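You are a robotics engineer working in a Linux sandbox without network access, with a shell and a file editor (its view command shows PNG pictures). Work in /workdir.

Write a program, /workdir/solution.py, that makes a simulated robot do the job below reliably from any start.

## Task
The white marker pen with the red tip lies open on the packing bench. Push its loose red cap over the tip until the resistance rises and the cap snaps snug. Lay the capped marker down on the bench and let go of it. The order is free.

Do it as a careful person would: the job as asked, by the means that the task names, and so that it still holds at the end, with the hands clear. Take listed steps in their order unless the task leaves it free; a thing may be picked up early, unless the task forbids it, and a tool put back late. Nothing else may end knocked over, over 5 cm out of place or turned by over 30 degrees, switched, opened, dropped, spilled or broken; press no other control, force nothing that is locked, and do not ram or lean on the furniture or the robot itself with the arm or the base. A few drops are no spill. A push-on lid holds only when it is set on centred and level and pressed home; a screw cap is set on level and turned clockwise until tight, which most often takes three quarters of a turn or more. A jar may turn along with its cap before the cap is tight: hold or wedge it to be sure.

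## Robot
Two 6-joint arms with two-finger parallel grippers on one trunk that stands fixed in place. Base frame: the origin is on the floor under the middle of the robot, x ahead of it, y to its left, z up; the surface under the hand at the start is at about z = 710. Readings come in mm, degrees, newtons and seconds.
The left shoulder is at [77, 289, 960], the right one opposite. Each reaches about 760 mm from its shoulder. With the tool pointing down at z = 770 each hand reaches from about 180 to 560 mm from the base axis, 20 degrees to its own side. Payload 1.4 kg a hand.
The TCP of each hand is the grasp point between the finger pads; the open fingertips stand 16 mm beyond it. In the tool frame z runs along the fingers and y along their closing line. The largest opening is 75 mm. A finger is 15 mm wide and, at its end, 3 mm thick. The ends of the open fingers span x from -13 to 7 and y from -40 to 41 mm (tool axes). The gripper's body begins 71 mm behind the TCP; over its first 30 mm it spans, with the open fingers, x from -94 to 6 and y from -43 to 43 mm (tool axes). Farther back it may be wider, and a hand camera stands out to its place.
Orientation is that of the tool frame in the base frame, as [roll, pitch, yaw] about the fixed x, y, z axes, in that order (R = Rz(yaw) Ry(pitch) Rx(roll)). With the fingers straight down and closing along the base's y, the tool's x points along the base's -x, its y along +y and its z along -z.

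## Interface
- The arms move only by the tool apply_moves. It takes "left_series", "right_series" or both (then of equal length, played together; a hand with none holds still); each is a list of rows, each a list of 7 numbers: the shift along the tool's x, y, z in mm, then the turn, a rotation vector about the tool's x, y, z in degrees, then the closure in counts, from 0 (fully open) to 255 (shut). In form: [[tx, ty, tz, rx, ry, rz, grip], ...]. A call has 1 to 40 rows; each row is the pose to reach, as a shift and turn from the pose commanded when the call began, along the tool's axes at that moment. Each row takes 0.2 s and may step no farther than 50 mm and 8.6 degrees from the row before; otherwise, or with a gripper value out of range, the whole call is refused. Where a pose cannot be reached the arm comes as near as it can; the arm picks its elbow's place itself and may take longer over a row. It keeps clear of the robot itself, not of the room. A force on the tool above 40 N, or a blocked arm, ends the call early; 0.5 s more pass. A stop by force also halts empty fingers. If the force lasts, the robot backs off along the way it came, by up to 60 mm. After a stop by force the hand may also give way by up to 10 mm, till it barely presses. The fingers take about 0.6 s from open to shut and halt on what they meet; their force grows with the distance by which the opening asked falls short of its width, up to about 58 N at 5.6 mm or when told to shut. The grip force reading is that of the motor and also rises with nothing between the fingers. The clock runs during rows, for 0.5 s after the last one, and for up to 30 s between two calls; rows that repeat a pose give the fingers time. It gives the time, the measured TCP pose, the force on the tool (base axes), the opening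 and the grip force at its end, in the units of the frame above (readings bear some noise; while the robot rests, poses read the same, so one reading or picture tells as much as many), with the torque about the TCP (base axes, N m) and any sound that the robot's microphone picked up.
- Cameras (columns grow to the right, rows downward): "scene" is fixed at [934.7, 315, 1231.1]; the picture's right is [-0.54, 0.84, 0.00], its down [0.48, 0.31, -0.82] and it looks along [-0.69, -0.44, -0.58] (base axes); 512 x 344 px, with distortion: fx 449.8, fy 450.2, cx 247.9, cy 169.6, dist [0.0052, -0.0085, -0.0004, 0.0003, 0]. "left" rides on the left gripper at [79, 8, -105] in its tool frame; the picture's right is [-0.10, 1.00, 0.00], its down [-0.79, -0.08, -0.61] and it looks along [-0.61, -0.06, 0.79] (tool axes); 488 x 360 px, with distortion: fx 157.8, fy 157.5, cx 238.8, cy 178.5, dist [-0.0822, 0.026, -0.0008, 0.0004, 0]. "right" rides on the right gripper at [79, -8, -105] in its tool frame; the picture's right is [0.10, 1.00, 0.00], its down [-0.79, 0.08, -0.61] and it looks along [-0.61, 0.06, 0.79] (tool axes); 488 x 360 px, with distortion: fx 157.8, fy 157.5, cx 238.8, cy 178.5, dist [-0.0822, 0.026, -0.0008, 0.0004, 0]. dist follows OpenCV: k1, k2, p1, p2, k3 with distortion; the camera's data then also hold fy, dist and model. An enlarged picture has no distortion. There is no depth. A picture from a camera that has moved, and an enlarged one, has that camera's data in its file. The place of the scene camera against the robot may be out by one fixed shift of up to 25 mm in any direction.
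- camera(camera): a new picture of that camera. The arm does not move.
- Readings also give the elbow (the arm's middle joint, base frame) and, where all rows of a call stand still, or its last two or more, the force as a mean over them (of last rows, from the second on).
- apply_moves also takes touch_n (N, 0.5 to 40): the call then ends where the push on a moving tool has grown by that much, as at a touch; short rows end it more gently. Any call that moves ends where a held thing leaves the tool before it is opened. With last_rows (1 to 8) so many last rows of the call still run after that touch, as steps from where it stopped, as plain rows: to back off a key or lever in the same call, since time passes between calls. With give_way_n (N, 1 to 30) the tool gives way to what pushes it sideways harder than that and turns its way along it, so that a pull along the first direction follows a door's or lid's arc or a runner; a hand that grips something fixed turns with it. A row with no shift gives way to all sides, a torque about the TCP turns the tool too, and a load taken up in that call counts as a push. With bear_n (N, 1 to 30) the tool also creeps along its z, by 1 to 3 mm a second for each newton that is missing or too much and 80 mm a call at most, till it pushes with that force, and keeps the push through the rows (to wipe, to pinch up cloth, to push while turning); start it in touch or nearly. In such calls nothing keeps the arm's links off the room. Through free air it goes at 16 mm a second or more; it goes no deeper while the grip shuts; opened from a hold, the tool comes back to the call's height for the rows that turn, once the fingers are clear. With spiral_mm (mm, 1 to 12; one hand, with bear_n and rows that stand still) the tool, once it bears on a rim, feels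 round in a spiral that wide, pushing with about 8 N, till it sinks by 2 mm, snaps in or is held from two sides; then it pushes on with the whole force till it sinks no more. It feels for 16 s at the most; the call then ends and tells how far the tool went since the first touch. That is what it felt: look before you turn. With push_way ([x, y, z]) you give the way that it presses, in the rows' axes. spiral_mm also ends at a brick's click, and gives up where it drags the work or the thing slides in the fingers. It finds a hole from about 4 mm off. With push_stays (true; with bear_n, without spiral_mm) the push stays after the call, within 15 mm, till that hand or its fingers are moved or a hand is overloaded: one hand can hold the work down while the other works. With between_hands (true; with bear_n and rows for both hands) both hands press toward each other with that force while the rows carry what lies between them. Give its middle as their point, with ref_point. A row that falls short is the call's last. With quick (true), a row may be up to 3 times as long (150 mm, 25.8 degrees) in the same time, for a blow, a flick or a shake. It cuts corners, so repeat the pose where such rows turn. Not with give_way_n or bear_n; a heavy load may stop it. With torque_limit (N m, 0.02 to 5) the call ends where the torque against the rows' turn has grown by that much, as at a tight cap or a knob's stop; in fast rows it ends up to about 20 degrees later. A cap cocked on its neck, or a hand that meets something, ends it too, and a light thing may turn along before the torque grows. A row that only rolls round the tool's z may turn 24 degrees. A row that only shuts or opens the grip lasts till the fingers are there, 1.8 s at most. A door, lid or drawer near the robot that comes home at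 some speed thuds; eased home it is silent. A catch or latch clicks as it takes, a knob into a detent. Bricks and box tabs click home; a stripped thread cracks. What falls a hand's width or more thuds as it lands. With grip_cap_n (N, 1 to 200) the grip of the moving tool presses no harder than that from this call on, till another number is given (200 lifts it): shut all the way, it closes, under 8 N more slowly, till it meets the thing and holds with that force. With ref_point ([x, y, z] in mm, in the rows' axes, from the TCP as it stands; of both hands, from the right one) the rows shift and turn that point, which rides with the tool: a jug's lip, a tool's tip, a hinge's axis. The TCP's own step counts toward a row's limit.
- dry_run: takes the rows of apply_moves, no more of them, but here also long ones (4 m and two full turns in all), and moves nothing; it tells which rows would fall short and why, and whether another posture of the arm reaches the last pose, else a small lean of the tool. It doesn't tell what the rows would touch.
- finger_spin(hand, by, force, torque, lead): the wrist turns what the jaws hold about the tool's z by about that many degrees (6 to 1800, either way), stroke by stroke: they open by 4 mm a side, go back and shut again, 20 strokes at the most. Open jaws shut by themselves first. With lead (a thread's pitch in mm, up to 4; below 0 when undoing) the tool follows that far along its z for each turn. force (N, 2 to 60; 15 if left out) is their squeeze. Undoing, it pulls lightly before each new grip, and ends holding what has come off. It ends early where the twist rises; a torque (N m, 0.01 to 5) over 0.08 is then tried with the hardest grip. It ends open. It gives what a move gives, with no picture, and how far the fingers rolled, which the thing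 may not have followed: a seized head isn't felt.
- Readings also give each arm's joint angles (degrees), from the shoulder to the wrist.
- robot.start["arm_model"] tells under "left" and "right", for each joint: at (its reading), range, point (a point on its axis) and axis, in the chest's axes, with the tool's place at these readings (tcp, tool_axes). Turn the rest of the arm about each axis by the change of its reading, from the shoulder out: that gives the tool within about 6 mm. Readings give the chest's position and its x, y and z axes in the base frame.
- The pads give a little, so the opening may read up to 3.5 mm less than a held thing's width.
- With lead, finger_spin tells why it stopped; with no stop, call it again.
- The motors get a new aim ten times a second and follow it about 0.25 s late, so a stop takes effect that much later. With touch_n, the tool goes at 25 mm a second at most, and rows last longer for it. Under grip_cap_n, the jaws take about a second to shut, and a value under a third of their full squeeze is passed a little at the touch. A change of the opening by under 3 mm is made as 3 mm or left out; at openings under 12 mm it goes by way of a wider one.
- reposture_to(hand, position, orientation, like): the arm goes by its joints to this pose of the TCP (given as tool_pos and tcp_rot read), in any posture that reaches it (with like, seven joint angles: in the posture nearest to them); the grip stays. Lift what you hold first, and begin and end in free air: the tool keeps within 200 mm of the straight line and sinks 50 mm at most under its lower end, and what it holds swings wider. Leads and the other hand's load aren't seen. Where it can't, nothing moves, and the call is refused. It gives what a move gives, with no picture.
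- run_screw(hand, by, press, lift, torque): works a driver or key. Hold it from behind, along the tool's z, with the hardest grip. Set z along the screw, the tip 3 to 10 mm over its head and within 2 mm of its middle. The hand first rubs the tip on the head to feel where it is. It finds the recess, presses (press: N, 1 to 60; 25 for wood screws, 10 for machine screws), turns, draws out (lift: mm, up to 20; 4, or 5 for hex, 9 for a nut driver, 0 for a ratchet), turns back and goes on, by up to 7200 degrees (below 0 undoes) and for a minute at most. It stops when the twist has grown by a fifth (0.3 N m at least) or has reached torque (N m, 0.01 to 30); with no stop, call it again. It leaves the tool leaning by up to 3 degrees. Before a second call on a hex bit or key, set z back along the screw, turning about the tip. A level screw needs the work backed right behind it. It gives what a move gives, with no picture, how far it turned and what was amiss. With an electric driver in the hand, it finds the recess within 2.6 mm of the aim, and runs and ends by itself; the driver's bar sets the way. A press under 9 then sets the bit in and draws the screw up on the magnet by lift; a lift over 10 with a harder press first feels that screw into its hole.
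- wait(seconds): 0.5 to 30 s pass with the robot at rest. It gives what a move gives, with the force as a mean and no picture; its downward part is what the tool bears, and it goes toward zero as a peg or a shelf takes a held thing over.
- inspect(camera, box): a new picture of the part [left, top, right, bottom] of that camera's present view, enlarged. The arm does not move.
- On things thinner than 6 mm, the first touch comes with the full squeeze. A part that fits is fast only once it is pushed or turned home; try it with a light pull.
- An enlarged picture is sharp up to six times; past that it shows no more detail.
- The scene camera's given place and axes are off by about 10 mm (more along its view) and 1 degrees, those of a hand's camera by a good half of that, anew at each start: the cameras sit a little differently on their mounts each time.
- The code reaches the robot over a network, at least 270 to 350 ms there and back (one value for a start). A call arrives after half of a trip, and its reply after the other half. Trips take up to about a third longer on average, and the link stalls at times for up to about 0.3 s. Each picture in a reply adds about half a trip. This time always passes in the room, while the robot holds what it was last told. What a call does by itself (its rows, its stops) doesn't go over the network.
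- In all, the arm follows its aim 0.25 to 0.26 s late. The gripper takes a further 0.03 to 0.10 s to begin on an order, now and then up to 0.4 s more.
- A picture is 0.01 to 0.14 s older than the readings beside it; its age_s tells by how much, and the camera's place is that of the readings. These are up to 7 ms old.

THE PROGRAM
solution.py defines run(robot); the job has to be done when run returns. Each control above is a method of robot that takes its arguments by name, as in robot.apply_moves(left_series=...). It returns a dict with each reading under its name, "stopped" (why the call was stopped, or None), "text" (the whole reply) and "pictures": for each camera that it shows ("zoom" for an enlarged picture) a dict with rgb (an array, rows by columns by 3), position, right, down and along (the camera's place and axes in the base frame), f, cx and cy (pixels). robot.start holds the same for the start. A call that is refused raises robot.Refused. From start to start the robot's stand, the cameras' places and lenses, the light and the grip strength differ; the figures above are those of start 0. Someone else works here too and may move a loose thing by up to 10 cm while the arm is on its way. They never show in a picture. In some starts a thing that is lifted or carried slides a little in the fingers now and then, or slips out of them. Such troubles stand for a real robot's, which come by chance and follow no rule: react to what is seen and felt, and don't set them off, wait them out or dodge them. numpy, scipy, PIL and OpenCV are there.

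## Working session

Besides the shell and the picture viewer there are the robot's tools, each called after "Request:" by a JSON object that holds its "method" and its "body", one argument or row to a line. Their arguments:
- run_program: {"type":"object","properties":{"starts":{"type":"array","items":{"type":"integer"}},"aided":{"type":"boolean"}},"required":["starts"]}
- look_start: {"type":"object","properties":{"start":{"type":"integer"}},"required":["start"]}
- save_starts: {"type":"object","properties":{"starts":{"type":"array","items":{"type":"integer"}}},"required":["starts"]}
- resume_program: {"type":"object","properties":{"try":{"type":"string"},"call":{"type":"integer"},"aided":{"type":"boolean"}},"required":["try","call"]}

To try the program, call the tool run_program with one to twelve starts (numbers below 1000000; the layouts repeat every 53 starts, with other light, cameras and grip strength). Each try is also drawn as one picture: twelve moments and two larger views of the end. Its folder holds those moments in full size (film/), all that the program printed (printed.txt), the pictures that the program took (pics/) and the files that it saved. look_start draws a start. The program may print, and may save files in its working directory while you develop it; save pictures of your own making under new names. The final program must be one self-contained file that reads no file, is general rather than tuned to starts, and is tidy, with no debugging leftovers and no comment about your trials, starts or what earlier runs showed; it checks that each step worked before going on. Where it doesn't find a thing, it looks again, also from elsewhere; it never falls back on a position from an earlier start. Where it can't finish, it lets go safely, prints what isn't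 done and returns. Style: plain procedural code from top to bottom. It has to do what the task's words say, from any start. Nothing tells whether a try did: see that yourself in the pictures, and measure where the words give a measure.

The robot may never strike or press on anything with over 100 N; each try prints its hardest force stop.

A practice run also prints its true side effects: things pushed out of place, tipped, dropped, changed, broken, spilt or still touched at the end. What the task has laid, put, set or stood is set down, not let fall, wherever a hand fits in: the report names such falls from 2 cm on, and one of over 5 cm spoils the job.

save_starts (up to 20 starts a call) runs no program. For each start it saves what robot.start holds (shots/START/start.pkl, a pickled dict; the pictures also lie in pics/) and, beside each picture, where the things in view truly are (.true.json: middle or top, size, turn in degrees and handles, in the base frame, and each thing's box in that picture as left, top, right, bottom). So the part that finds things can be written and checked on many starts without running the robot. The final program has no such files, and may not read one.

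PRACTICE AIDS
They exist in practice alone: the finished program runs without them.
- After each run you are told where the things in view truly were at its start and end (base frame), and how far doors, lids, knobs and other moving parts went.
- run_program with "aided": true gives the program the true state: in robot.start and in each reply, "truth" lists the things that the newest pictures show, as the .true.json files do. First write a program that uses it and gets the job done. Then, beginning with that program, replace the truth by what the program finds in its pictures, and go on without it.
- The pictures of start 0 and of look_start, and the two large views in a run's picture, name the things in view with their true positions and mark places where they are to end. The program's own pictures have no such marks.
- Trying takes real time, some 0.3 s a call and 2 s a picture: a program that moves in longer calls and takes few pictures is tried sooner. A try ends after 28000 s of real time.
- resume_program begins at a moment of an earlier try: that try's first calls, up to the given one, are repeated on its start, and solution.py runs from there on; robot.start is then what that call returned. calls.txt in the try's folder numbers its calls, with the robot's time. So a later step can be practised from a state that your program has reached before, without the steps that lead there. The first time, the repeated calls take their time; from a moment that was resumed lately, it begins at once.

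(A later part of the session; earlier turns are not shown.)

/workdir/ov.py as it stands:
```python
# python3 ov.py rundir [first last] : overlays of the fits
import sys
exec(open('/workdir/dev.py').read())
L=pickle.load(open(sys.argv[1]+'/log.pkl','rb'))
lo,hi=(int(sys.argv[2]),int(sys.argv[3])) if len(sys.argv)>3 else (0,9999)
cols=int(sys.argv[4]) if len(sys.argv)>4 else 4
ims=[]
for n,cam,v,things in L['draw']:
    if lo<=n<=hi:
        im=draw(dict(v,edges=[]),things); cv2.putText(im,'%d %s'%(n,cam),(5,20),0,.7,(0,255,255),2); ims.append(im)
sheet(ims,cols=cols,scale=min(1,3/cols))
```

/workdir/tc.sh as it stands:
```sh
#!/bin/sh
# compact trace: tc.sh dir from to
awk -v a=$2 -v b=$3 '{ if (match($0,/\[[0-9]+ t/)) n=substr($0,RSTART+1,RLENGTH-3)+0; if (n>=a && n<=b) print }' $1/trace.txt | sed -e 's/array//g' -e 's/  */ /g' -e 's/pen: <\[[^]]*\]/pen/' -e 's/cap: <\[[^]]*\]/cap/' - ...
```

Request:
{"method": "run_program", "body": {
  "starts": [5,9,10,11,12,13,14,16],
  "aided": true
}}

```text
start 5: the program ran to its end; ended at 161 s after 68 calls; force stops 0; side effects: none; picture: runs/012_start5/film.png
truly, at the start (base frame, mm): marker pen middle [601.0, -10.0, 719.0], turned 180.0 degrees; packing bench top [840.0, -105.0, 710.0], turned 180.0 degrees; marker cap middle [440.0, 29.0, 733.0], turned 180.0 degrees; paper strip middle [383.0, -315.0, 711.0], its own corners [[388.0, -296.0, 710.0], [373.0, -333.0, 710.0], [378.0, -335.0, 710.0], [393.0, -298.0, 710.0]], 100% lying open; fragile label middle [265.0, -401.0, 713.0], turned -169.0 degrees; small carton middle [403.0, -424.0, 755.0], turned -180.0 degrees; sheet end middle [309.0, -422.0, 712.0], turned to 0.0 degrees (shut -120.0, open 120.0); sheet end middle [306.0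, -432.0, 712.0], turned to 0.0 degrees (shut -120.0, open 120.0); fragile label middle [175.0, -419.0, 713.0], turned -169.0 degrees; label sheet middle [226.0, -439.0, 712.0], turned -169.0 degrees; label sheet middle [221.0, -438.0, 712.0], turned -176.0 degrees; small carton middle [522.0, -420.0, 755.0], turned 179.0 degrees
truly, at the end (base frame, mm): marker pen middle [606.0, -9.0, 719.0], turned -165.0 degrees; packing bench top [840.0, -105.0, 710.0], turned 180.0 degrees; paper strip middle [383.0, -315.0, 711.0], its own corners [[388.0, -296.0, 710.0], [373.0, -333.0, 710.0], [378.0, -335.0, 710.0], [393.0, -298.0, 710.0]], 100% lying open; small carton middle [403.0, -424.0, 755.0], turned -180.0 degrees; fragile label middle [265.0, -401.0, 713.0], turned -169.0 degrees; sheet end middle [309.0, -422.0, 712.0], turned to 0.0 degrees (shut -120.0, open 120.0); fragile label middle [280.0, -445.0, 711.0], turned -1.0 degrees; label sheet middle [226.0, -439.0, 712.0], turned -169.0 degrees; label sheet middle [221.0, -438.0, 712.0], turned -176.0 degrees; fragile label middle [175.0, -419.0, 713.0], turned -169.0 degrees; sheet end middle [319.0, -476.0, 710.0], turned to -0.0 degrees (shut -120.0, open 120.0); small carton middle [522.0, -420.0, 755.0], turned 179.0 degrees; sheet end middle [136.0, -444.0, 712.0], turned to 0.0 degrees (shut -120.0, open 120.0); sheet end middle [143.0, -456.0, 712.0], turned to 0.0 degrees (shut -120.0, open 120.0); fragile label middle [177.0, -497.0, 711.0], turned -2.0 degrees; small carton middle [634.0, -421.0, 755.0], turned 179.0 degrees
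truly, parts that move: sheet end turns from -120 (shut) to 120 (open) degrees: 0 at the start, 0 to 0 on the way, 0 at the end; sheet end turns from -120 (shut) to 120 (open) degrees: 0 at the start, 0 to 0 on the way, 0 at the end; sheet end turns from -120 (shut) to 120 (open) degrees: 0 at the start, 0 to 0 on the way, 0 at the end; sheet end turns from -120 (shut) to 120 (open) degrees: 0 at the start, 0 to 0 on the way, 0 at the end; packing carton right flap turns from -90 (shut) to 60 (open) degrees: 5 at the start, 5 to 5 on the way, 5 at the end; packing carton front flap turns from -90 (shut) to 60 (open) degrees: 6 at the start, 6 to 6 on the way, 6 at the end; sheet end turns from -120 (shut) to 120 (open) degrees: -0 at the start, -0 to -0 on the way, -0 at the end
Done.
calls 68 t 159.6 real 200

start 9: the program ran to its end; ended at 162 s after 69 calls; force stops 0; side effects: none; picture: runs/012_start9/film.png
truly, at the start (base frame, mm): marker pen middle [651.0, -10.0, 719.0], turned 180.0 degrees; packing bench top [890.0, -105.0, 710.0], turned 180.0 degrees; paper strip middle [433.0, -315.0, 711.0], its own corners [[438.0, -296.0, 710.0], [423.0, -333.0, 710.0], [428.0, -335.0, 710.0], [443.0, -298.0, 710.0]], 100% lying open; marker cap middle [490.0, 29.0, 733.0], turned 180.0 degrees; fragile label middle [315.0, -401.0, 713.0], turned -169.0 degrees; small carton middle [453.0, -424.0, 755.0], turned -180.0 degrees; sheet end middle [359.0, -422.0, 712.0], turned to 0.0 degrees (shut -120.0, open 120.0); sheet end middle [356.0, -432.0, 712.0], turned to 0.0 degrees (shut -120.0, open 120.0); label sheet middle [276.0, -439.0, 712.0], turned -169.0 degrees; fragile label middle [225.0, -419.0, 713.0], turned -169.0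 degrees; label sheet middle [271.0, -438.0, 712.0], turned -176.0 degrees; fragile label middle [318.0, -464.0, 712.0], turned -176.0 degrees; sheet end middle [359.0, -472.0, 711.0], turned to 0.0 degrees (shut -120.0, open 120.0); sheet end middle [369.0, -476.0, 710.0], turned to -0.0 degrees (shut -120.0, open 120.0); label sheet middle [274.0, -469.0, 711.0], turned -2.0 degrees; small carton middle [572.0, -420.0, 755.0], turned 179.0 degrees
truly, at the end (base frame, mm): marker pen middle [659.0, -7.0, 719.0], turned -155.0 degrees; packing bench top [890.0, -105.0, 710.0], turned 180.0 degrees; fragile label middle [315.0, -401.0, 713.0], turned -169.0 degrees; paper strip middle [433.0, -315.0, 711.0], its own corners [[438.0, -296.0, 710.0], [423.0, -333.0, 710.0], [428.0, -335.0, 710.0], [443.0, -298.0, 710.0]], 100% lying open; sheet end middle [359.0, -422.0, 712.0], turned to 0.0 degrees (shut -120.0, open 120.0); fragile label middle [225.0, -419.0, 713.0], turned -169.0 degrees; label sheet middle [276.0, -439.0, 712.0], turned -169.0 degrees; label sheet middle [271.0, -438.0, 712.0], turned -176.0 degrees; sheet end middle [356.0, -432.0, 712.0], turned to 0.0 degrees (shut -120.0, open 120.0); small carton middle [453.0, -424.0, 755.0], turned -180.0 degrees; fragile label middle [318.0, -464.0, 712.0], turned -176.0 degrees; label sheet middle [274.0, -469.0, 711.0], turned -2.0 degrees; label sheet middle [284.0, -474.0, 710.0], turned -1.0 degrees; sheet end middle [186.0, -444.0, 712.0], turned to 0.0 degrees (shut -120.0, open 120.0); sheet end middle [359.0, -472.0, 711.0], turned to 0.0 degrees (shut -120.0, open 120.0); sheet end middle [193.0, -456.0, 712.0], turned to 0.0 degrees (shut -120.0, open 120.0)
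truly, parts that move: sheet end turns from -120 (shut) to 120 (open) degrees: 0 at the start, 0 to 0 on the way, 0 at the end; sheet end turns from -120 (shut) to 120 (open) degrees: 0 at the start, 0 to 0 on the way, 0 at the end; sheet end turns from -120 (shut) to 120 (open) degrees: 0 at the start, 0 to 0 on the way, 0 at the end; sheet end turns from -120 (shut) to 120 (open) degrees: -0 at the start, -0 to -0 on the way, -0 at the end; sheet end turns from -120 (shut) to 120 (open) degrees: 0 at the start, 0 to 0 on the way, 0 at the end; sheet end turns from -120 (shut) to 120 (open) degrees: 0 at the start, 0 to 0 on the way, 0 at the end; packing carton right flap turns from -90 (shut) to 60 (open) degrees: 5 at the start, 5 to 5 on the way, 5 at the end; packing carton front flap turns from -90 (shut) to 60 (open) degrees: 6 at the start, 6 to 6 on the way, 6 at the end
Done.
calls 69 t 160.6 real 204

start 10: the program ran to its end; ended at 154 s after 67 calls; force stops 0; side effects: none; picture: runs/012_start10/film.png
truly, at the start (base frame, mm): marker pen middle [601.0, 40.0, 719.0], turned 180.0 degrees; packing bench top [840.0, -55.0, 710.0], turned 180.0 degrees; marker cap middle [440.0, 79.0, 733.0], turned 180.0 degrees; paper strip middle [383.0, -265.0, 711.0], its own corners [[388.0, -246.0, 710.0], [373.0, -283.0, 710.0], [378.0, -285.0, 710.0], [393.0, -248.0, 710.0]], 100% lying open; fragile label middle [265.0, -351.0, 713.0], turned -169.0 degrees; small carton middle [403.0, -374.0, 755.0], turned -180.0 degrees; sheet end middle [309.0, -372.0, 712.0], turned to 0.0 degrees (shut -120.0, open 120.0); fragile label middle [175.0, -369.0, 713.0], turned -169.0 degrees; sheet end middle [306.0, -382.0, 712.0], turned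 to 0.0 degrees (shut -120.0, open 120.0); label sheet middle [226.0, -389.0, 712.0], turned -169.0 degrees; label sheet middle [221.0, -388.0, 712.0], turned -176.0 degrees; fragile label middle [268.0, -414.0, 712.0], turned -176.0 degrees; sheet end middle [136.0, -394.0, 712.0], turned to 0.0 degrees (shut -120.0, open 120.0); label sheet middle [224.0, -419.0, 711.0], turned -2.0 degrees; sheet end middle [309.0, -422.0, 711.0], turned to 0.0 degrees (shut -120.0, open 120.0); label sheet middle [234.0, -424.0, 710.0], turned -1.0 degrees
truly, at the end (base frame, mm): marker pen middle [597.0, 37.0, 719.0], turned 14.0 degrees; packing bench top [840.0, -55.0, 710.0], turned 180.0 degrees; small carton middle [403.0, -374.0, 755.0], turned -180.0 degrees; paper strip middle [383.0, -265.0, 711.0], its own corners [[388.0, -246.0, 710.0], [373.0, -283.0, 710.0], [378.0, -285.0, 710.0], [393.0, -248.0, 710.0]], 100% lying open; fragile label middle [265.0, -351.0, 713.0], turned -169.0 degrees; sheet end middle [309.0, -372.0, 712.0], turned to 0.0 degrees (shut -120.0, open 120.0); sheet end middle [306.0, -382.0, 712.0], turned to 0.0 degrees (shut -120.0, open 120.0); label sheet middle [226.0, -389.0, 712.0], turned -169.0 degrees; label sheet middle [221.0, -388.0, 712.0], turned -176.0 degrees; fragile label middle [268.0, -414.0, 712.0], turned -176.0 degrees; sheet end middle [309.0, -422.0, 711.0], turned to 0.0 degrees (shut -120.0, open 120.0); fragile label middle [175.0, -369.0, 713.0], turned -169.0 degrees; sheet end middle [319.0, -426.0, 710.0], turned to -0.0 degrees (shut -120.0, open 120.0); label sheet middle [224.0, -419.0, 711.0], turned -2.0 degrees; label sheet middle [234.0, -424.0, 710.0], turned -1.0 degrees; fragile label middle [268.0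, -450.0, 711.0], turned -2.0 degrees
truly, parts that move: sheet end turns from -120 (shut) to 120 (open) degrees: 0 at the start, 0 to 0 on the way, 0 at the end; sheet end turns from -120 (shut) to 120 (open) degrees: 0 at the start, 0 to 0 on the way, 0 at the end; sheet end turns from -120 (shut) to 120 (open) degrees: 0 at the start, 0 to 0 on the way, 0 at the end; sheet end turns from -120 (shut) to 120 (open) degrees: 0 at the start, 0 to 0 on the way, 0 at the end; sheet end turns from -120 (shut) to 120 (open) degrees: -0 at the start, -0 to -0 on the way, -0 at the end; sheet end turns from -120 (shut) to 120 (open) degrees: 0 at the start, 0 to 0 on the way, 0 at the end; packing carton right flap turns from -90 (shut) to 60 (open) degrees: 5 at the start, 5 to 5 on the way, 5 at the end; packing carton front flap turns from -90 (shut) to 60 (open) degrees: 6 at the start, 6 to 6 on the way, 6 at the end
Done.
calls 67 t 153.2 real 196

start 11: the program ran to its end; ended at 265 s after 120 calls; force stops 0; side effects: none; picture: runs/012_start11/film.png
truly, at the start (base frame, mm): marker pen middle [601.0, -9.0, 719.0], turned -180.0 degrees; packing bench top [840.0, -105.0, 710.0], turned -180.0 degrees; marker cap middle [440.0, 29.0, 733.0], turned 180.0 degrees; paper strip middle [383.0, -315.0, 711.0], its own corners [[388.0, -295.0, 710.0], [373.0, -332.0, 710.0], [378.0, -335.0, 710.0], [393.0, -298.0, 710.0]], 100% lying open; fragile label middle [265.0, -401.0, 713.0], turned -169.0 degrees; small carton middle [403.0, -424.0, 755.0], turned -180.0 degrees
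truly, at the end (base frame, mm): marker pen middle [607.0, -9.0, 719.0], turned -170.0 degrees; packing bench top [840.0, -105.0, 710.0], turned -180.0 degrees; paper strip middle [383.0, -315.0, 711.0], its own corners [[388.0, -295.0, 710.0], [373.0, -332.0, 710.0], [378.0, -335.0, 710.0], [393.0, -298.0, 710.0]], 100% lying open; small carton middle [403.0, -424.0, 755.0], turned -180.0 degrees; fragile label middle [265.0, -401.0, 713.0], turned -169.0 degrees; sheet end middle [309.0, -422.0, 712.0], turned to 0.0 degrees (shut -120.0, open 120.0); sheet end middle [306.0, -432.0, 712.0], turned to 0.0 degrees (shut -120.0, open 120.0); label sheet middle [226.0, -439.0, 712.0], turned -169.0 degrees; label sheet middle [221.0, -438.0, 712.0], turned -176.0 degrees; fragile label middle [176.0, -419.0, 713.0], turned -169.0 degrees; sheet end middle [309.0, -472.0, 711.0], turned to 0.0 degrees (shut -120.0, open 120.0); sheet end middle [319.0, -475.0, 710.0], turned to -0.0 degrees (shut -120.0, open 120.0); label sheet middle [224.0, -469.0, 711.0], turned -2.0 degrees; label sheet middle [234.0, -474.0, 710.0], turned -1.0 degrees; small carton middle [523.0, -420.0, 755.0], turned 179.0 degrees; fragile label middle [268.0, -500.0, 711.0], turned -2.0 degrees
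truly, parts that move: sheet end turns from -120 (shut) to 120 (open) degrees: 0 at the start, 0 to 0 on the way, 0 at the end; sheet end turns from -120 (shut) to 120 (open) degrees: 0 at the start, 0 to 0 on the way, 0 at the end; sheet end turns from -120 (shut) to 120 (open) degrees: -0 at the start, -0 to -0 on the way, -0 at the end; packing carton right flap turns from -90 (shut) to 60 (open) degrees: 5 at the start, 5 to 5 on the way, 5 at the end; packing carton front flap turns from -90 (shut) to 60 (open) degrees: 6 at the start, 6 to 6 on the way, 6 at the end; sheet end turns from -120 (shut) to 120 (open) degrees: 0 at the start, 0 to 0 on the way, 0 at the end; sheet end turns from -120 (shut) to 120 (open) degrees: 0 at the start, 0 to 0 on the way, 0 at the end; sheet end turns from -120 (shut) to 120 (open) degrees: 0 at the start, 0 to 0 on the way, 0 at the end
! not joined
Done.
calls 120 t 264.1 real 329

start 12: the program ran to its end; ended at 183 s after 81 calls; force stops 0; side effects: none; picture: runs/012_start12/film.png
truly, at the start (base frame, mm): marker pen middle [651.0, -10.0, 719.0], turned 180.0 degrees; marker cap middle [490.0, 29.0, 733.0], turned 180.0 degrees; paper strip middle [433.0, -315.0, 711.0], its own corners [[438.0, -296.0, 710.0], [423.0, -333.0, 710.0], [428.0, -335.0, 710.0], [443.0, -298.0, 710.0]], 100% lying open; fragile label middle [315.0, -401.0, 713.0], turned -169.0 degrees; small carton middle [453.0, -424.0, 755.0], turned -180.0 degrees; sheet end middle [359.0, -422.0, 712.0], turned to 0.0 degrees (shut -120.0, open 120.0); fragile label middle [225.0, -419.0, 713.0], turned -169.0 degrees; label sheet middle [276.0, -439.0, 712.0], turned -169.0 degrees; label sheet middle [271.0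, -438.0, 712.0], turned -176.0 degrees; fragile label middle [318.0, -464.0, 712.0], turned -176.0 degrees; sheet end middle [186.0, -444.0, 712.0], turned to 0.0 degrees (shut -120.0, open 120.0); label sheet middle [274.0, -469.0, 711.0], turned -2.0 degrees; sheet end middle [359.0, -472.0, 711.0], turned to 0.0 degrees (shut -120.0, open 120.0); label sheet middle [284.0, -474.0, 710.0], turned -1.0 degrees; sheet end middle [193.0, -456.0, 712.0], turned to 0.0 degrees (shut -120.0, open 120.0); sheet end middle [369.0, -476.0, 710.0], turned to -0.0 degrees (shut -120.0, open 120.0)
truly, at the end (base frame, mm): marker pen middle [658.0, -6.0, 719.0], turned -150.0 degrees; packing bench top [890.0, -105.0, 710.0], turned 180.0 degrees; fragile label middle [315.0, -401.0, 713.0], turned -169.0 degrees; paper strip middle [433.0, -315.0, 711.0], its own corners [[438.0, -296.0, 710.0], [423.0, -333.0, 710.0], [428.0, -335.0, 710.0], [443.0, -298.0, 710.0]], 100% lying open; sheet end middle [359.0, -422.0, 712.0], turned to 0.0 degrees (shut -120.0, open 120.0); fragile label middle [225.0, -419.0, 713.0], turned -169.0 degrees; label sheet middle [276.0, -439.0, 712.0], turned -169.0 degrees; label sheet middle [271.0, -438.0, 712.0], turned -176.0 degrees; sheet end middle [356.0, -432.0, 712.0], turned to 0.0 degrees (shut -120.0, open 120.0); small carton middle [453.0, -424.0, 755.0], turned -180.0 degrees; fragile label middle [318.0, -464.0, 712.0], turned -176.0 degrees; label sheet middle [274.0, -469.0, 711.0], turned -2.0 degrees; label sheet middle [284.0, -474.0, 710.0], turned -1.0 degrees; sheet end middle [186.0, -444.0, 712.0], turned to 0.0 degrees (shut -120.0, open 120.0); sheet end middle [359.0, -472.0, 711.0], turned to 0.0 degrees (shut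 -120.0, open 120.0); sheet end middle [193.0, -456.0, 712.0], turned to 0.0 degrees (shut -120.0, open 120.0)
truly, parts that move: sheet end turns from -120 (shut) to 120 (open) degrees: 0 at the start, 0 to 0 on the way, 0 at the end; sheet end turns from -120 (shut) to 120 (open) degrees: 0 at the start, 0 to 0 on the way, 0 at the end; sheet end turns from -120 (shut) to 120 (open) degrees: 0 at the start, 0 to 0 on the way, 0 at the end; sheet end turns from -120 (shut) to 120 (open) degrees: 0 at the start, 0 to 0 on the way, 0 at the end; sheet end turns from -120 (shut) to 120 (open) degrees: -0 at the start, -0 to -0 on the way, -0 at the end; sheet end turns from -120 (shut) to 120 (open) degrees: 0 at the start, 0 to 0 on the way, 0 at the end; packing carton right flap turns from -90 (shut) to 60 (open) degrees: 5 at the start, 5 to 5 on the way, 5 at the end; packing carton front flap turns from -90 (shut) to 60 (open) degrees: 6 at the start, 6 to 6 on the way, 6 at the end
Done.
calls 81 t 181.4 real 218

start 13: the program ran to its end; ended at 155 s after 67 calls; force stops 0; side effects: none; picture: runs/012_start13/film.png
truly, at the start (base frame, mm): marker pen middle [601.0, 40.0, 719.0], turned 180.0 degrees; packing bench top [840.0, -55.0, 710.0], turned 180.0 degrees; marker cap middle [440.0, 79.0, 733.0], turned 180.0 degrees; paper strip middle [383.0, -265.0, 711.0], its own corners [[388.0, -246.0, 710.0], [373.0, -283.0, 710.0], [378.0, -285.0, 710.0], [393.0, -248.0, 710.0]], 100% lying open; fragile label middle [265.0, -351.0, 713.0], turned -169.0 degrees; small carton middle [403.0, -374.0, 755.0], turned -180.0 degrees; sheet end middle [309.0, -372.0, 712.0], turned to 0.0 degrees (shut -120.0, open 120.0);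 fragile label middle [175.0, -369.0, 713.0], turned -169.0 degrees; label sheet middle [226.0, -389.0, 712.0], turned -169.0 degrees; label sheet middle [221.0, -388.0, 712.0], turned -176.0 degrees
truly, at the end (base frame, mm): marker pen middle [602.0, 44.0, 719.0], turned -165.0 degrees; packing bench top [840.0, -55.0, 710.0], turned 180.0 degrees; small carton middle [403.0, -374.0, 755.0], turned -180.0 degrees; paper strip middle [383.0, -265.0, 711.0], its own corners [[388.0, -246.0, 710.0], [373.0, -283.0, 710.0], [378.0, -285.0, 710.0], [393.0, -248.0, 710.0]], 100% lying open; fragile label middle [265.0, -351.0, 713.0], turned -169.0 degrees; sheet end middle [309.0, -372.0, 712.0], turned to 0.0 degrees (shut -120.0, open 120.0); sheet end middle [306.0, -382.0, 712.0], turned to 0.0 degrees (shut -120.0, open 120.0); label sheet middle [226.0, -389.0, 712.0], turned -169.0 degrees; label sheet middle [221.0, -388.0, 712.0], turned -176.0 degrees; fragile label middle [268.0, -414.0, 712.0], turned -176.0 degrees; sheet end middle [309.0, -422.0, 711.0], turned to 0.0 degrees (shut -120.0, open 120.0); fragile label middle [175.0, -369.0, 713.0], turned -169.0 degrees; sheet end middle [319.0, -426.0, 710.0], turned to -0.0 degrees (shut -120.0, open 120.0); label sheet middle [224.0, -419.0, 711.0], turned -2.0 degrees; label sheet middle [234.0, -424.0, 710.0], turned -1.0 degrees; fragile label middle [268.0, -450.0, 711.0], turned -2.0 degrees
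truly, parts that move: sheet end turns from -120 (shut) to 120 (open) degrees: 0 at the start, 0 to 0 on the way, 0 at the end; sheet end turns from -120 (shut) to 120 (open) degrees: 0 at the start, 0 to 0 on the way, 0 at the end; sheet end turns from -120 (shut) to 120 (open) degrees: 0 at the start, 0 to 0 on the way, 0 at the end; sheet end turns from -120 (shut) to 120 (open) degrees: -0 at the start, -0 to -0 on the way, -0 at the end; packing carton right flap turns from -90 (shut) to 60 (open) degrees: 5 at the start, 5 to 5 on the way, 5 at the end; packing carton front flap turns from -90 (shut) to 60 (open) degrees: 6 at the start, 6 to 6 on the way, 6 at the end; sheet end turns from -120 (shut) to 120 (open) degrees: 0 at the start, 0 to 0 on the way, 0 at the end; sheet end turns from -120 (shut) to 120 (open) degrees: 0 at the start, 0 to 0 on the way, 0 at the end
Done.
calls 67 t 153.8 real 197

start 14: the program ran to its end; ended at 364 s after 166 calls; force stops 1, the hardest at 42 N; side effects: none; picture: runs/012_start14/film.png
truly, at the start (base frame, mm): marker pen middle [601.0, -10.0, 719.0], turned 180.0 degrees; packing bench top [840.0, -105.0, 710.0], turned 180.0 degrees; marker cap middle [440.0, 29.0, 733.0], turned 180.0 degrees; paper strip middle [383.0, -315.0, 711.0], its own corners [[388.0, -296.0, 710.0], [373.0, -333.0, 710.0], [378.0, -335.0, 710.0], [393.0, -298.0, 710.0]], 100% lying open; small carton middle [403.0, -424.0, 755.0], turned -180.0 degrees; fragile label middle [265.0, -401.0, 713.0], turned -169.0 degrees; sheet end middle [309.0, -422.0, 712.0], turned to 0.0 degrees (shut -120.0, open 120.0); sheet end middle [306.0, -432.0, 712.0], turned to 0.0 degrees (shut -120.0, open 120.0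); fragile label middle [175.0, -419.0, 713.0], turned -169.0 degrees; label sheet middle [226.0, -439.0, 712.0], turned -169.0 degrees; label sheet middle [221.0, -438.0, 712.0], turned -176.0 degrees; small carton middle [522.0, -420.0, 755.0], turned 179.0 degrees; fragile label middle [268.0, -464.0, 712.0], turned -176.0 degrees; sheet end middle [309.0, -472.0, 711.0], turned to 0.0 degrees (shut -120.0, open 120.0); sheet end middle [319.0, -476.0, 710.0], turned to -0.0 degrees (shut -120.0, open 120.0); label sheet middle [224.0, -469.0, 711.0], turned -2.0 degrees
truly, at the end (base frame, mm): marker pen middle [602.0, -10.0, 719.0], turned -170.0 degrees; packing bench top [840.0, -105.0, 710.0], turned 180.0 degrees; paper strip middle [383.0, -315.0, 711.0], its own corners [[388.0, -296.0, 710.0], [373.0, -333.0, 710.0], [378.0, -335.0, 710.0], [393.0, -298.0, 710.0]], 100% lying open; small carton middle [403.0, -424.0, 755.0], turned -180.0 degrees; fragile label middle [265.0, -401.0, 713.0], turned -169.0 degrees; sheet end middle [309.0, -422.0, 712.0], turned to 0.0 degrees (shut -120.0, open 120.0); fragile label middle [280.0, -445.0, 711.0], turned -1.0 degrees; label sheet middle [226.0, -439.0, 712.0], turned -169.0 degrees; label sheet middle [221.0, -438.0, 712.0], turned -176.0 degrees; fragile label middle [175.0, -419.0, 713.0], turned -169.0 degrees; sheet end middle [319.0, -476.0, 710.0], turned to -0.0 degrees (shut -120.0, open 120.0); marker cap middle [610.0, -62.0, 719.0], turned 16.0 degrees; label sheet middle [224.0, -469.0, 711.0], turned -2.0 degrees; small carton middle [522.0, -420.0, 755.0], turned 179.0 degrees; fragile label middle [268.0, -500.0, 711.0], turned -2.0 degrees; sheet end middle [136.0, -444.0, 712.0], turned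 to 0.0 degrees (shut -120.0, open 120.0)
truly, parts that move: sheet end turns from -120 (shut) to 120 (open) degrees: 0 at the start, 0 to 0 on the way, 0 at the end; sheet end turns from -120 (shut) to 120 (open) degrees: 0 at the start, 0 to 0 on the way, 0 at the end; sheet end turns from -120 (shut) to 120 (open) degrees: 0 at the start, 0 to 0 on the way, 0 at the end; sheet end turns from -120 (shut) to 120 (open) degrees: -0 at the start, -0 to -0 on the way, -0 at the end; packing carton right flap turns from -90 (shut) to 60 (open) degrees: 5 at the start, 5 to 5 on the way, 5 at the end; sheet end turns from -120 (shut) to 120 (open) degrees: 0 at the start, 0 to 0 on the way, 0 at the end; sheet end turns from -120 (shut) to 120 (open) degrees: 0 at the start, 0 to 0 on the way, 0 at the end; packing carton front flap turns from -90 (shut) to 60 (open) degrees: 6 at the start, 6 to 6 on the way, 6 at the end
! not joined
! call 106 STOPPED stopped in row 4 (right hand): the force on the tool passed its limit at 42 N (the readings are from after the stop); the commanded pose is now the measured one
! not joined
Done.
calls 166 t 362.5 real 439

start 16: the program ran to its end; ended at 165 s after 69 calls; force stops 0; side effects: none; picture: runs/012_start16/film.png
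truly, at the start (base frame, mm): marker pen middle [601.0, 40.0, 719.0], turned 180.0 degrees; packing bench top [840.0, -55.0, 710.0], turned 180.0 degrees; marker cap middle [440.0, 79.0, 733.0], turned 180.0 degrees; paper strip middle [383.0, -265.0, 711.0], its own corners [[388.0, -246.0, 710.0], [373.0, -283.0, 710.0], [378.0, -285.0, 710.0], [393.0, -248.0, 710.0]], 100% lying open; fragile label middle [265.0, -351.0, 713.0], turned -169.0 degrees; small carton middle [403.0, -374.0, 755.0], turned -180.0 degrees; sheet end middle [309.0, -372.0, 712.0], turned to 0.0 degrees (shut -120.0, open 120.0); fragile label middle [175.0, -369.0, 713.0], turned -169.0 degrees; label sheet middle [226.0, -389.0, 712.0], turned -169.0 degrees; label sheet middle [221.0, -388.0, 712.0], turned -176.0 degrees; sheet end middle [136.0, -394.0, 712.0], turned to 0.0 degrees (shut -120.0, open 120.0); label sheet middle [224.0, -419.0, 711.0], turned -2.0 degrees; sheet end middle [309.0, -422.0, 711.0], turned to 0.0 degrees (shut -120.0, open 120.0); label sheet middle [234.0, -424.0, 710.0], turned -1.0 degrees; sheet end middle [143.0, -406.0, 712.0], turned to 0.0 degrees (shut -120.0, open 120.0); sheet end middle [319.0, -426.0, 710.0], turned to -0.0 degrees (shut -120.0, open 120.0)
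truly, at the end (base frame, mm): marker pen middle [602.0, 39.0, 719.0], turned -170.0 degrees; packing bench top [840.0, -55.0, 710.0], turned 180.0 degrees; small carton middle [403.0, -374.0, 755.0], turned -180.0 degrees; fragile label middle [265.0, -351.0, 713.0], turned -169.0 degrees; paper strip middle [383.0, -265.0, 711.0], its own corners [[388.0, -246.0, 710.0], [373.0, -283.0, 710.0], [378.0, -285.0, 710.0], [393.0, -248.0, 710.0]], 100% lying open; sheet end middle [309.0, -372.0, 712.0], turned to 0.0 degrees (shut -120.0, open 120.0); sheet end middle [306.0, -382.0, 712.0], turned to 0.0 degrees (shut -120.0, open 120.0); label sheet middle [226.0, -389.0, 712.0], turned -169.0 degrees; label sheet middle [221.0, -388.0, 712.0], turned -176.0 degrees; fragile label middle [268.0, -414.0, 712.0], turned -176.0 degrees; sheet end middle [309.0, -422.0, 711.0], turned to 0.0 degrees (shut -120.0, open 120.0); fragile label middle [175.0, -369.0, 713.0], turned -169.0 degrees; sheet end middle [319.0, -426.0, 710.0], turned to -0.0 degrees (shut -120.0, open 120.0); label sheet middle [224.0, -419.0, 711.0], turned -2.0 degrees; label sheet middle [234.0, -424.0, 710.0], turned -1.0 degrees; fragile label middle [268.0, -450.0, 711.0], turned -2.0 degrees
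truly, parts that move: sheet end turns from -120 (shut) to 120 (open) degrees: 0 at the start, 0 to 0 on the way, 0 at the end; sheet end turns from -120 (shut) to 120 (open) degrees: 0 at the start, 0 to 0 on the way, 0 at the end; sheet end turns from -120 (shut) to 120 (open) degrees: 0 at the start, 0 to 0 on the way, 0 at the end; sheet end turns from -120 (shut) to 120 (open) degrees: 0 at the start, 0 to 0 on the way, 0 at the end; sheet end turns from -120 (shut) to 120 (open) degrees: -0 at the start, -0 to -0 on the way, -0 at the end; packing carton right flap turns from -90 (shut) to 60 (open) degrees: 5 at the start, 5 to 5 on the way, 5 at the end; sheet end turns from -120 (shut) to 120 (open) degrees: 0 at the start, 0 to 0 on the way, 0 at the end; packing carton front flap turns from -90 (shut) to 60 (open) degrees: 6 at the start, 6 to 6 on the way, 6 at the end
Done.
calls 69 t 164.1 real 213
```

```bash
cd /workdir; ./tc.sh runs/012_start11 32 92 170 | grep -v '^ *\[[0-9]* t[0-9]*\] reach' 
```

```text
 [32 t59] set_grip left 0 200 8 -> None q [22. 73.5 54.1 16.4 53.4 -48.3] F [-6.1 2.6 3.3] w 16.4
[34 t62] pick_up pen  
 [34 t62] plan_join -> {left: [19.5 35.2 132.3 -31.1 42.4 -27.7], right: [18.7 57.8 89. 28.3 36.7 83.4]} 
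 [35 t74] travel right 35  q [6.4 60. 76.8 54.6 38. 63. ] F [-4.9 -0.1 2. ] w 17.1
 [36 t77] travel left 30  q [19.9 35. 132.7 -32.2 43. -27. ] F [2.9 -0.1 -4. ] w 16.4
 [39 t79] search_pair -> {pen az-70.0 el7.5>, cap az109.9 el-15.1>} ov 0.80 0.92 sup 129/194 MISFIT (72.4 2.3 7.5) | pen t79 cap t71 TRUEGAP 74.2
 [43 t95]  {pen az-70.3 el6.8>, cap az110.0 el-7.5>} ov 0.83 0.89 sup 141/261 MISFIT (49.9 2.7 0.8) | pen t79 cap t78 TRUEGAP 50.6
 [47 t103]  {pen az-70.5 el7.3>, cap az109.3 el-6.7>} ov 0.86 0.85 sup 163/256 MISFIT (36.9 2.8 0.6) | pen t79 cap t79 TRUEGAP 37.2
 [51 t110]  {pen az-70.6 el7.5>, cap az109.4 el-7.7>} ov 0.86 0.87 sup 152/270 MISFIT (39.3 2.6 0.2) | pen t79 cap t78 TRUEGAP 39.1
 [55 t118]  {pen az-70.6 el8.1>, cap az109.2 el-7.9>} ov 0.86 0.86 sup 165/271 MISFIT (39.7 2.5 0.3) | pen t78 cap t78 TRUEGAP 39.0
 [59 t125]  {pen az-70.6 el8.3>, cap az109.1 el-7.9>} ov 0.86 0.86 sup 166/271 MISFIT (39.0 1.3 0.5) | pen t78 cap t78 TRUEGAP 38.9
 [62 t130]  {pen az-69.9 el7.7>, cap az109.8 el-8.1>} ov 0.87 0.87 sup 141/257 MISFIT (26.3 5.6 0.5) | pen t78 cap t78 TRUEGAP 22.2
 [65 t137]  {pen az-70.5 el7.5>, cap az109.7 el-8.0>} ov 0.84 0.87 sup 165/271 MISFIT (40.7 0.7 0.5) | pen t78 cap t78 TRUEGAP 38.5
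 [68 t143]  {pen az-69.5 el7.2>, cap az108.7 el-7.8>} ov 0.85 0.86 sup 168/267 MISFIT (33.1 3.2 1.9) | pen t79 cap t79 TRUEGAP 29.6
 [72 t149]  {pen az-70.0 el7.6>, cap az110.8 el-7.2>} ov 0.85 0.85 sup 158/253 MISFIT (35.0 0.6 0.9) | pen t79 cap t79 TRUEGAP 32.2
 [75 t155]  {pen az-68.9 el6.9>, cap az109.0 el-6.9>} ov 0.86 0.84 sup 166/269 MISFIT (33.0 3.4 2.0) | pen t79 cap t79 TRUEGAP 30.7
 [75 t155] thread_on -> None 
[76 t162] join -> False 
! not joined
 [76 t162] plan_join -> {left: [19.5 35.2 132.3 -31.1 42.4 -27.7], right: [18.6 58.4 88.3 29.9 36.3 84.6]} 
 [77 t168] travel right 35  q [5.8 63. 74. 58.6 37.4 62.7] F [-0.1 1. -2.1] w 17.1
 [78 t169] travel left 30  q [19.6 35.4 132. -31.5 42.4 -27.7] F [-1.4 1.1 2. ] w 16.4
 [81 t171] search_pair -> {pen az-69.9 el7.0>, cap az109.0 el-19.4>} ov 0.79 0.94 sup 140/197 MISFIT (72.2 5.5 12.5) | pen t78 cap t71 TRUEGAP 73.0
 [85 t185]  {pen az-70.7 el4.4>, cap az110.7 el-5.0>} ov 0.78 0.82 sup 158/257 MISFIT (48.7 2.3 1.5) | pen t78 cap t83 TRUEGAP 50.6
 [89 t191]  {pen az-70.5 el3.2>, cap az109.2 el-3.4>} ov 0.80 0.83 sup 162/249 MISFIT (36.6 1.0 0.4) | pen t78 cap t84 TRUEGAP 38.6
 [92 t197]  {pen az-69.9 el2.2>, cap az109.4 el-3.2>} ov 0.81 0.84 sup 136/235 MISFIT (23.2 4.2 1.2) | pen t78 cap t84 TRUEGAP 23.1
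```

```bash
cd /workdir && ./tc.sh runs/012_start14 32 125 170 | grep -v '^ *\[[0-9]* t[0-9]*\] reach' 
```

```text
 [32 t72] travel left 30  q [17.3 37.8 125.8 -20.8 36.2 -28.5] F [2.6 -0.9 -2.7] w 16.5
 [35 t74] search_pair -> {pen az-74.1 el3.5>, cap az110.1 el-15.7>} ov 0.76 0.85 sup 129/200 MISFIT (78.7 19.2 12.9) | pen t80 cap t72 TRUEGAP 82.0
 [39 t90]  {pen az-71.3 el4.1>, cap az105.9 el-2.8>} ov 0.81 0.83 sup 162/245 MISFIT (51.3 4.8 3.1) | pen t80 cap t85 TRUEGAP 50.8
 [43 t97]  {pen az-70.0 el6.5>, cap az108.5 el-3.2>} ov 0.87 0.83 sup 175/295 MISFIT (42.9 4.5 3.6) | pen t80 cap t84 TRUEGAP 40.6
 [47 t105]  {pen az-70.0 el6.5>, cap az110.8 el-7.0>} ov 0.85 0.84 sup 170/271 MISFIT (33.5 4.7 0.9) | pen t80 cap t80 TRUEGAP 31.8
 [51 t112]  {pen az-70.2 el6.5>, cap az110.5 el-6.4>} ov 0.86 0.84 sup 173/271 MISFIT (34.3 4.5 0.7) | pen t80 cap t80 TRUEGAP 32.6
 [55 t120]  {pen az-70.5 el7.0>, cap az109.7 el-6.9>} ov 0.85 0.83 sup 180/282 MISFIT (39.6 0.8 0.3) | pen t80 cap t80 TRUEGAP 36.7
 [58 t126]  {pen az-70.1 el6.6>, cap az109.2 el-6.8>} ov 0.87 0.84 sup 154/260 MISFIT (24.5 0.4 0.7) | pen t80 cap t80 TRUEGAP 22.3
 [61 t131]  {pen az-68.9 el5.7>, cap az109.6 el-6.8>} ov 0.86 0.85 sup 141/246 MISFIT (16.8 2.5 1.9) | pen t80 cap t80 TRUEGAP 14.5
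 [64 t136]  {pen az-69.5 el6.8>, cap az110.9 el-6.2>} ov 0.86 0.85 sup 121/241 MISFIT (10.0 3.3 0.8) | pen t80 cap t81 TRUEGAP 7.6
 [67 t142]  {pen az-69.5 el7.0>, cap az110.9 el-6.0>} ov 0.84 0.83 sup 130/241 MISFIT (11.7 3.1 1.0) | pen t80 cap t81 TRUEGAP 5.8
 [70 t147]  {pen az-69.4 el7.4>, cap az110.5 el-6.2>} ov 0.83 0.85 sup 124/238 MISFIT (10.0 3.1 1.2) | pen t79 cap t81 TRUEGAP 3.1
 [70 t147] thread_on -> None 
[71 t154] join -> False 
! not joined
 [71 t154] plan_join -> {left: [17.3 37.6 126.6 -21.8 36.1 -27.9], right: [19. 56. 93. 20.1 36.4 79.4]} 
 [72 t160] travel right 35  q [6.6 57.7 81.4 46.9 36. 58.4] F [-2.8 0.6 1.8] w 17.0
 [73 t162] travel left 30  q [17.4 37.8 126.7 -21.7 36.1 -27.5] F [-4.4 1.2 2.7] w 16.2
 [76 t164] search_pair -> {pen az-74.8 el2.7>, cap az109.9 el-15.8>} ov 0.71 0.85 sup 125/192 MISFIT (81.7 15.3 13.8) | pen t80 cap t72 TRUEGAP 85.2
 [80 t179]  {pen az-73.8 el1.7>, cap az105.2 el-2.6>} ov 0.74 0.83 sup 155/245 MISFIT (54.0 8.1 1.4) | pen t80 cap t85 TRUEGAP 51.5
 [84 t186]  {pen az-73.8 el2.2>, cap az105.6 el-0.3>} ov 0.73 0.82 sup 166/265 MISFIT (45.0 15.8 2.0) | pen t80 cap t87 TRUEGAP 44.3
 [88 t194]  {pen az-74.6 el3.5>, cap az107.5 el-0.7>} ov 0.75 0.82 sup 149/294 MISFIT (46.3 13.5 3.4) | pen t80 cap t87 TRUEGAP 43.1
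 [92 t201]  {pen az-74.7 el4.0>, cap az106.0 el-3.0>} ov 0.75 0.83 sup 149/283 MISFIT (42.8 8.2 1.2) | pen t80 cap t85 TRUEGAP 40.0
 [96 t208]  {pen az-75.4 el3.9>, cap az104.9 el-2.9>} ov 0.75 0.83 sup 151/302 MISFIT (42.6 9.2 1.1) | pen t80 cap t85 TRUEGAP 40.8
 [100 t215]  {pen az-75.7 el3.6>, cap az105.6 el-3.3>} ov 0.76 0.83 sup 142/285 MISFIT (42.4 8.2 1.3) | pen t80 cap t85 TRUEGAP 40.4
 [104 t223]  {pen az-76.5 el3.9>, cap az104.0 el-3.4>} ov 0.72 0.82 sup 144/253 MISFIT (42.2 8.7 0.7) | pen t80 cap t85 TRUEGAP 40.2
! call 106 STOPPED stopped in row 4 (right hand): the force on the tool passed its limit at 42 N (the readings are from after the stop); the commanded pose is now the mea
 [106 t230] thread_on -> None 
[107 t233] join -> False 
! not joined
 [107 t233] plan_join -> {left: [17.3 37.6 126.6 -21.8 36.1 -27.9], right: [19. 58.5 87.6 30.5 36. 84. ]} 
 [108 t240] travel right 35  q [6.7 61.7 75.1 56.4 38.5 64.9] F [-3.4 0.9 1.8] w 17.0
 [109 t242] travel left 30  q [17.1 37.4 126.5 -22.3 36.1 -28.1] F [1.1 0. -2.9] w 16.5
 [112 t244] search_pair -> {pen az-74.8 el5.1>, cap az110.5 el-13.8>} ov 0.75 0.85 sup 121/185 MISFIT (82.1 16.4 10.2) | pen t79 cap t72 TRUEGAP 80.5
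 [116 t259]  {pen az-71.0 el6.1>, cap az105.2 el-4.8>} ov 0.87 0.82 sup 163/274 MISFIT (46.4 6.9 3.9) | pen t79 cap t81 TRUEGAP 45.0
 [120 t266]  {pen az-70.6 el7.0>, cap az108.9 el-6.7>} ov 0.86 0.82 sup 173/282 MISFIT (41.0 4.6 0.6) | pen t79 cap t80 TRUEGAP 38.5
 [124 t272]  {pen az-70.9 el7.6>, cap az109.2 el-7.1>} ov 0.88 0.83 sup 164/272 MISFIT (36.5 0.9 0.4) | pen t79 cap t79 TRUEGAP 34.0
```

```bash
cd /workdir && ./tc.sh runs/012_start11 43 75 170 | grep reach; echo; ./tc.sh runs/012_start14 76 106 170 | grep reach; python3 ov.py runs/012_start14 74 105 4
```

```text
 [45 t103] reach right 1.5 2 8  q [13.1 64.1 83.2 36. 28.3 74.4] F [3. 0.4 -3.7] w 17.1 err [-0.9 -0.1 -2.9] [0.1 0.1 -0.3]
 [49 t110] reach right 1.5 2 8  q [13. 63.6 82.4 37.3 28.7 74. ] F [2.4 0.8 -1.7] w 17.1 err [1.2 0. 1.9] [0.2 -0.2 -0.1]
 [53 t118] reach right 1.5 2 8  q [13. 63.8 82.5 36.8 28.6 74.3] F [-3.4 0.6 1.5] w 17.1 err [2.1 -0.7 1.5] [-0.1 -0.1 -0.1]
 [57 t125] reach right 1.5 2 8  q [13.1 63.7 83. 36.5 28.9 74.4] F [-0.4 -0.2 -1.5] w 17.1 err [0.5 -0.9 -0.3] [-0.1 0.2 -0.2]
 [60 t130] reach right 1.5 1 8  q [15.5 62.4 85.6 31.1 28.9 78.9] F [3.9 -0.9 -2.7] w 17.1 err [-0.6 -0.4 1.6] [0.4 -0.1 0.1]
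 [63 t137] reach right 1.5 2 8  q [13.1 64.5 81.7 37.5 28.8 73.5] F [-7.9 1.5 4.1] w 17.1 err [0.3 0.6 1.2] [-0.3 -0.3 -0. ]
 [66 t143] reach right 1.5 1 8  q [14.8 64.1 84.7 30. 28.3 79.2] F [4.9 -2.2 -3. ] w 17.1 err [4.8 -6.2 -2.8] [-0. 0.1 -0.9]
 [70 t149] reach right 1.5 2 8  q [14.2 66.4 79.2 38.6 28. 73.3] F [-4.5 0.4 2.5] w 17.1 err [0.7 0.5 -1.1] [-0.1 -0.2 0.4]
 [73 t155] reach right 1.5 1 8  q [15. 64.9 83.5 30.6 28. 79.4] F [5. -4.2 -2.9] w 17.1 err [5.2 -7.5 -1.9] [0.1 0.4 -1.3]

 [78 t179] reach right 1.5 2 8  q [12.5 63.4 93.7 9.1 23.4 81. ] F [-1.5 -1.1 5.5] w 17.0 err [2.9 -0.2 4.1] [0.2 -0.8 -0. ]
 [82 t186] reach right 1.5 2 8  q [13.8 64.4 93.3 3.2 21.5 84.5] F [1.9 -7.3 13.4] w 17.0 err [7.5 -3.3 11.8] [1.8 -1.7 -0.5]
 [86 t194] reach right 1.5 2 8  q [13.7 64.5 92.9 6.2 21.5 78.9] F [2. -1.2 15.9] w 17.0 err [0.1 4.8 9.1] [1.8 -2.1 1.3]
 [90 t201] reach right 1.5 2 8  q [13.6 63.2 96.4 0.3 23.7 80.6] F [1.3 3. 17.1] w 17.0 err [0. 3.5 6.7] [1.2 -1.6 0.7]
 [94 t208] reach right 1.5 2 8  q [14. 62.9 98.4 -4.9 24. 83.8] F [-0.4 -1.9 22.8] w 17.0 err [1.2 -1.2 7.5] [1.4 -0.2 -0.2]
 [98 t215] reach right 1.5 2 8  q [13.6 62.9 98.5 -3.5 23.9 80.9] F [-2.1 5. 23.4] w 17.0 err [-1.7 4. 5.1] [0.8 -0.9 0.9]
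 [102 t223] reach right 1.5 2 8  q [13.6 63.3 100.2 -8.8 24. 84.5] F [-3.8 -1.2 29.7] w 17.0 err [1.1 -3.1 4.8] [0.8 0.3 0. ]
 [106 t230] reach right 1.5 2 8 -> False q [13.7 62.6 101.8 -13.4 20.8 86.7] F [-1.2 -2. 5.2] w 17.0 err [1.4 -1.7 20.9] [4. -0.7 1.2]
```

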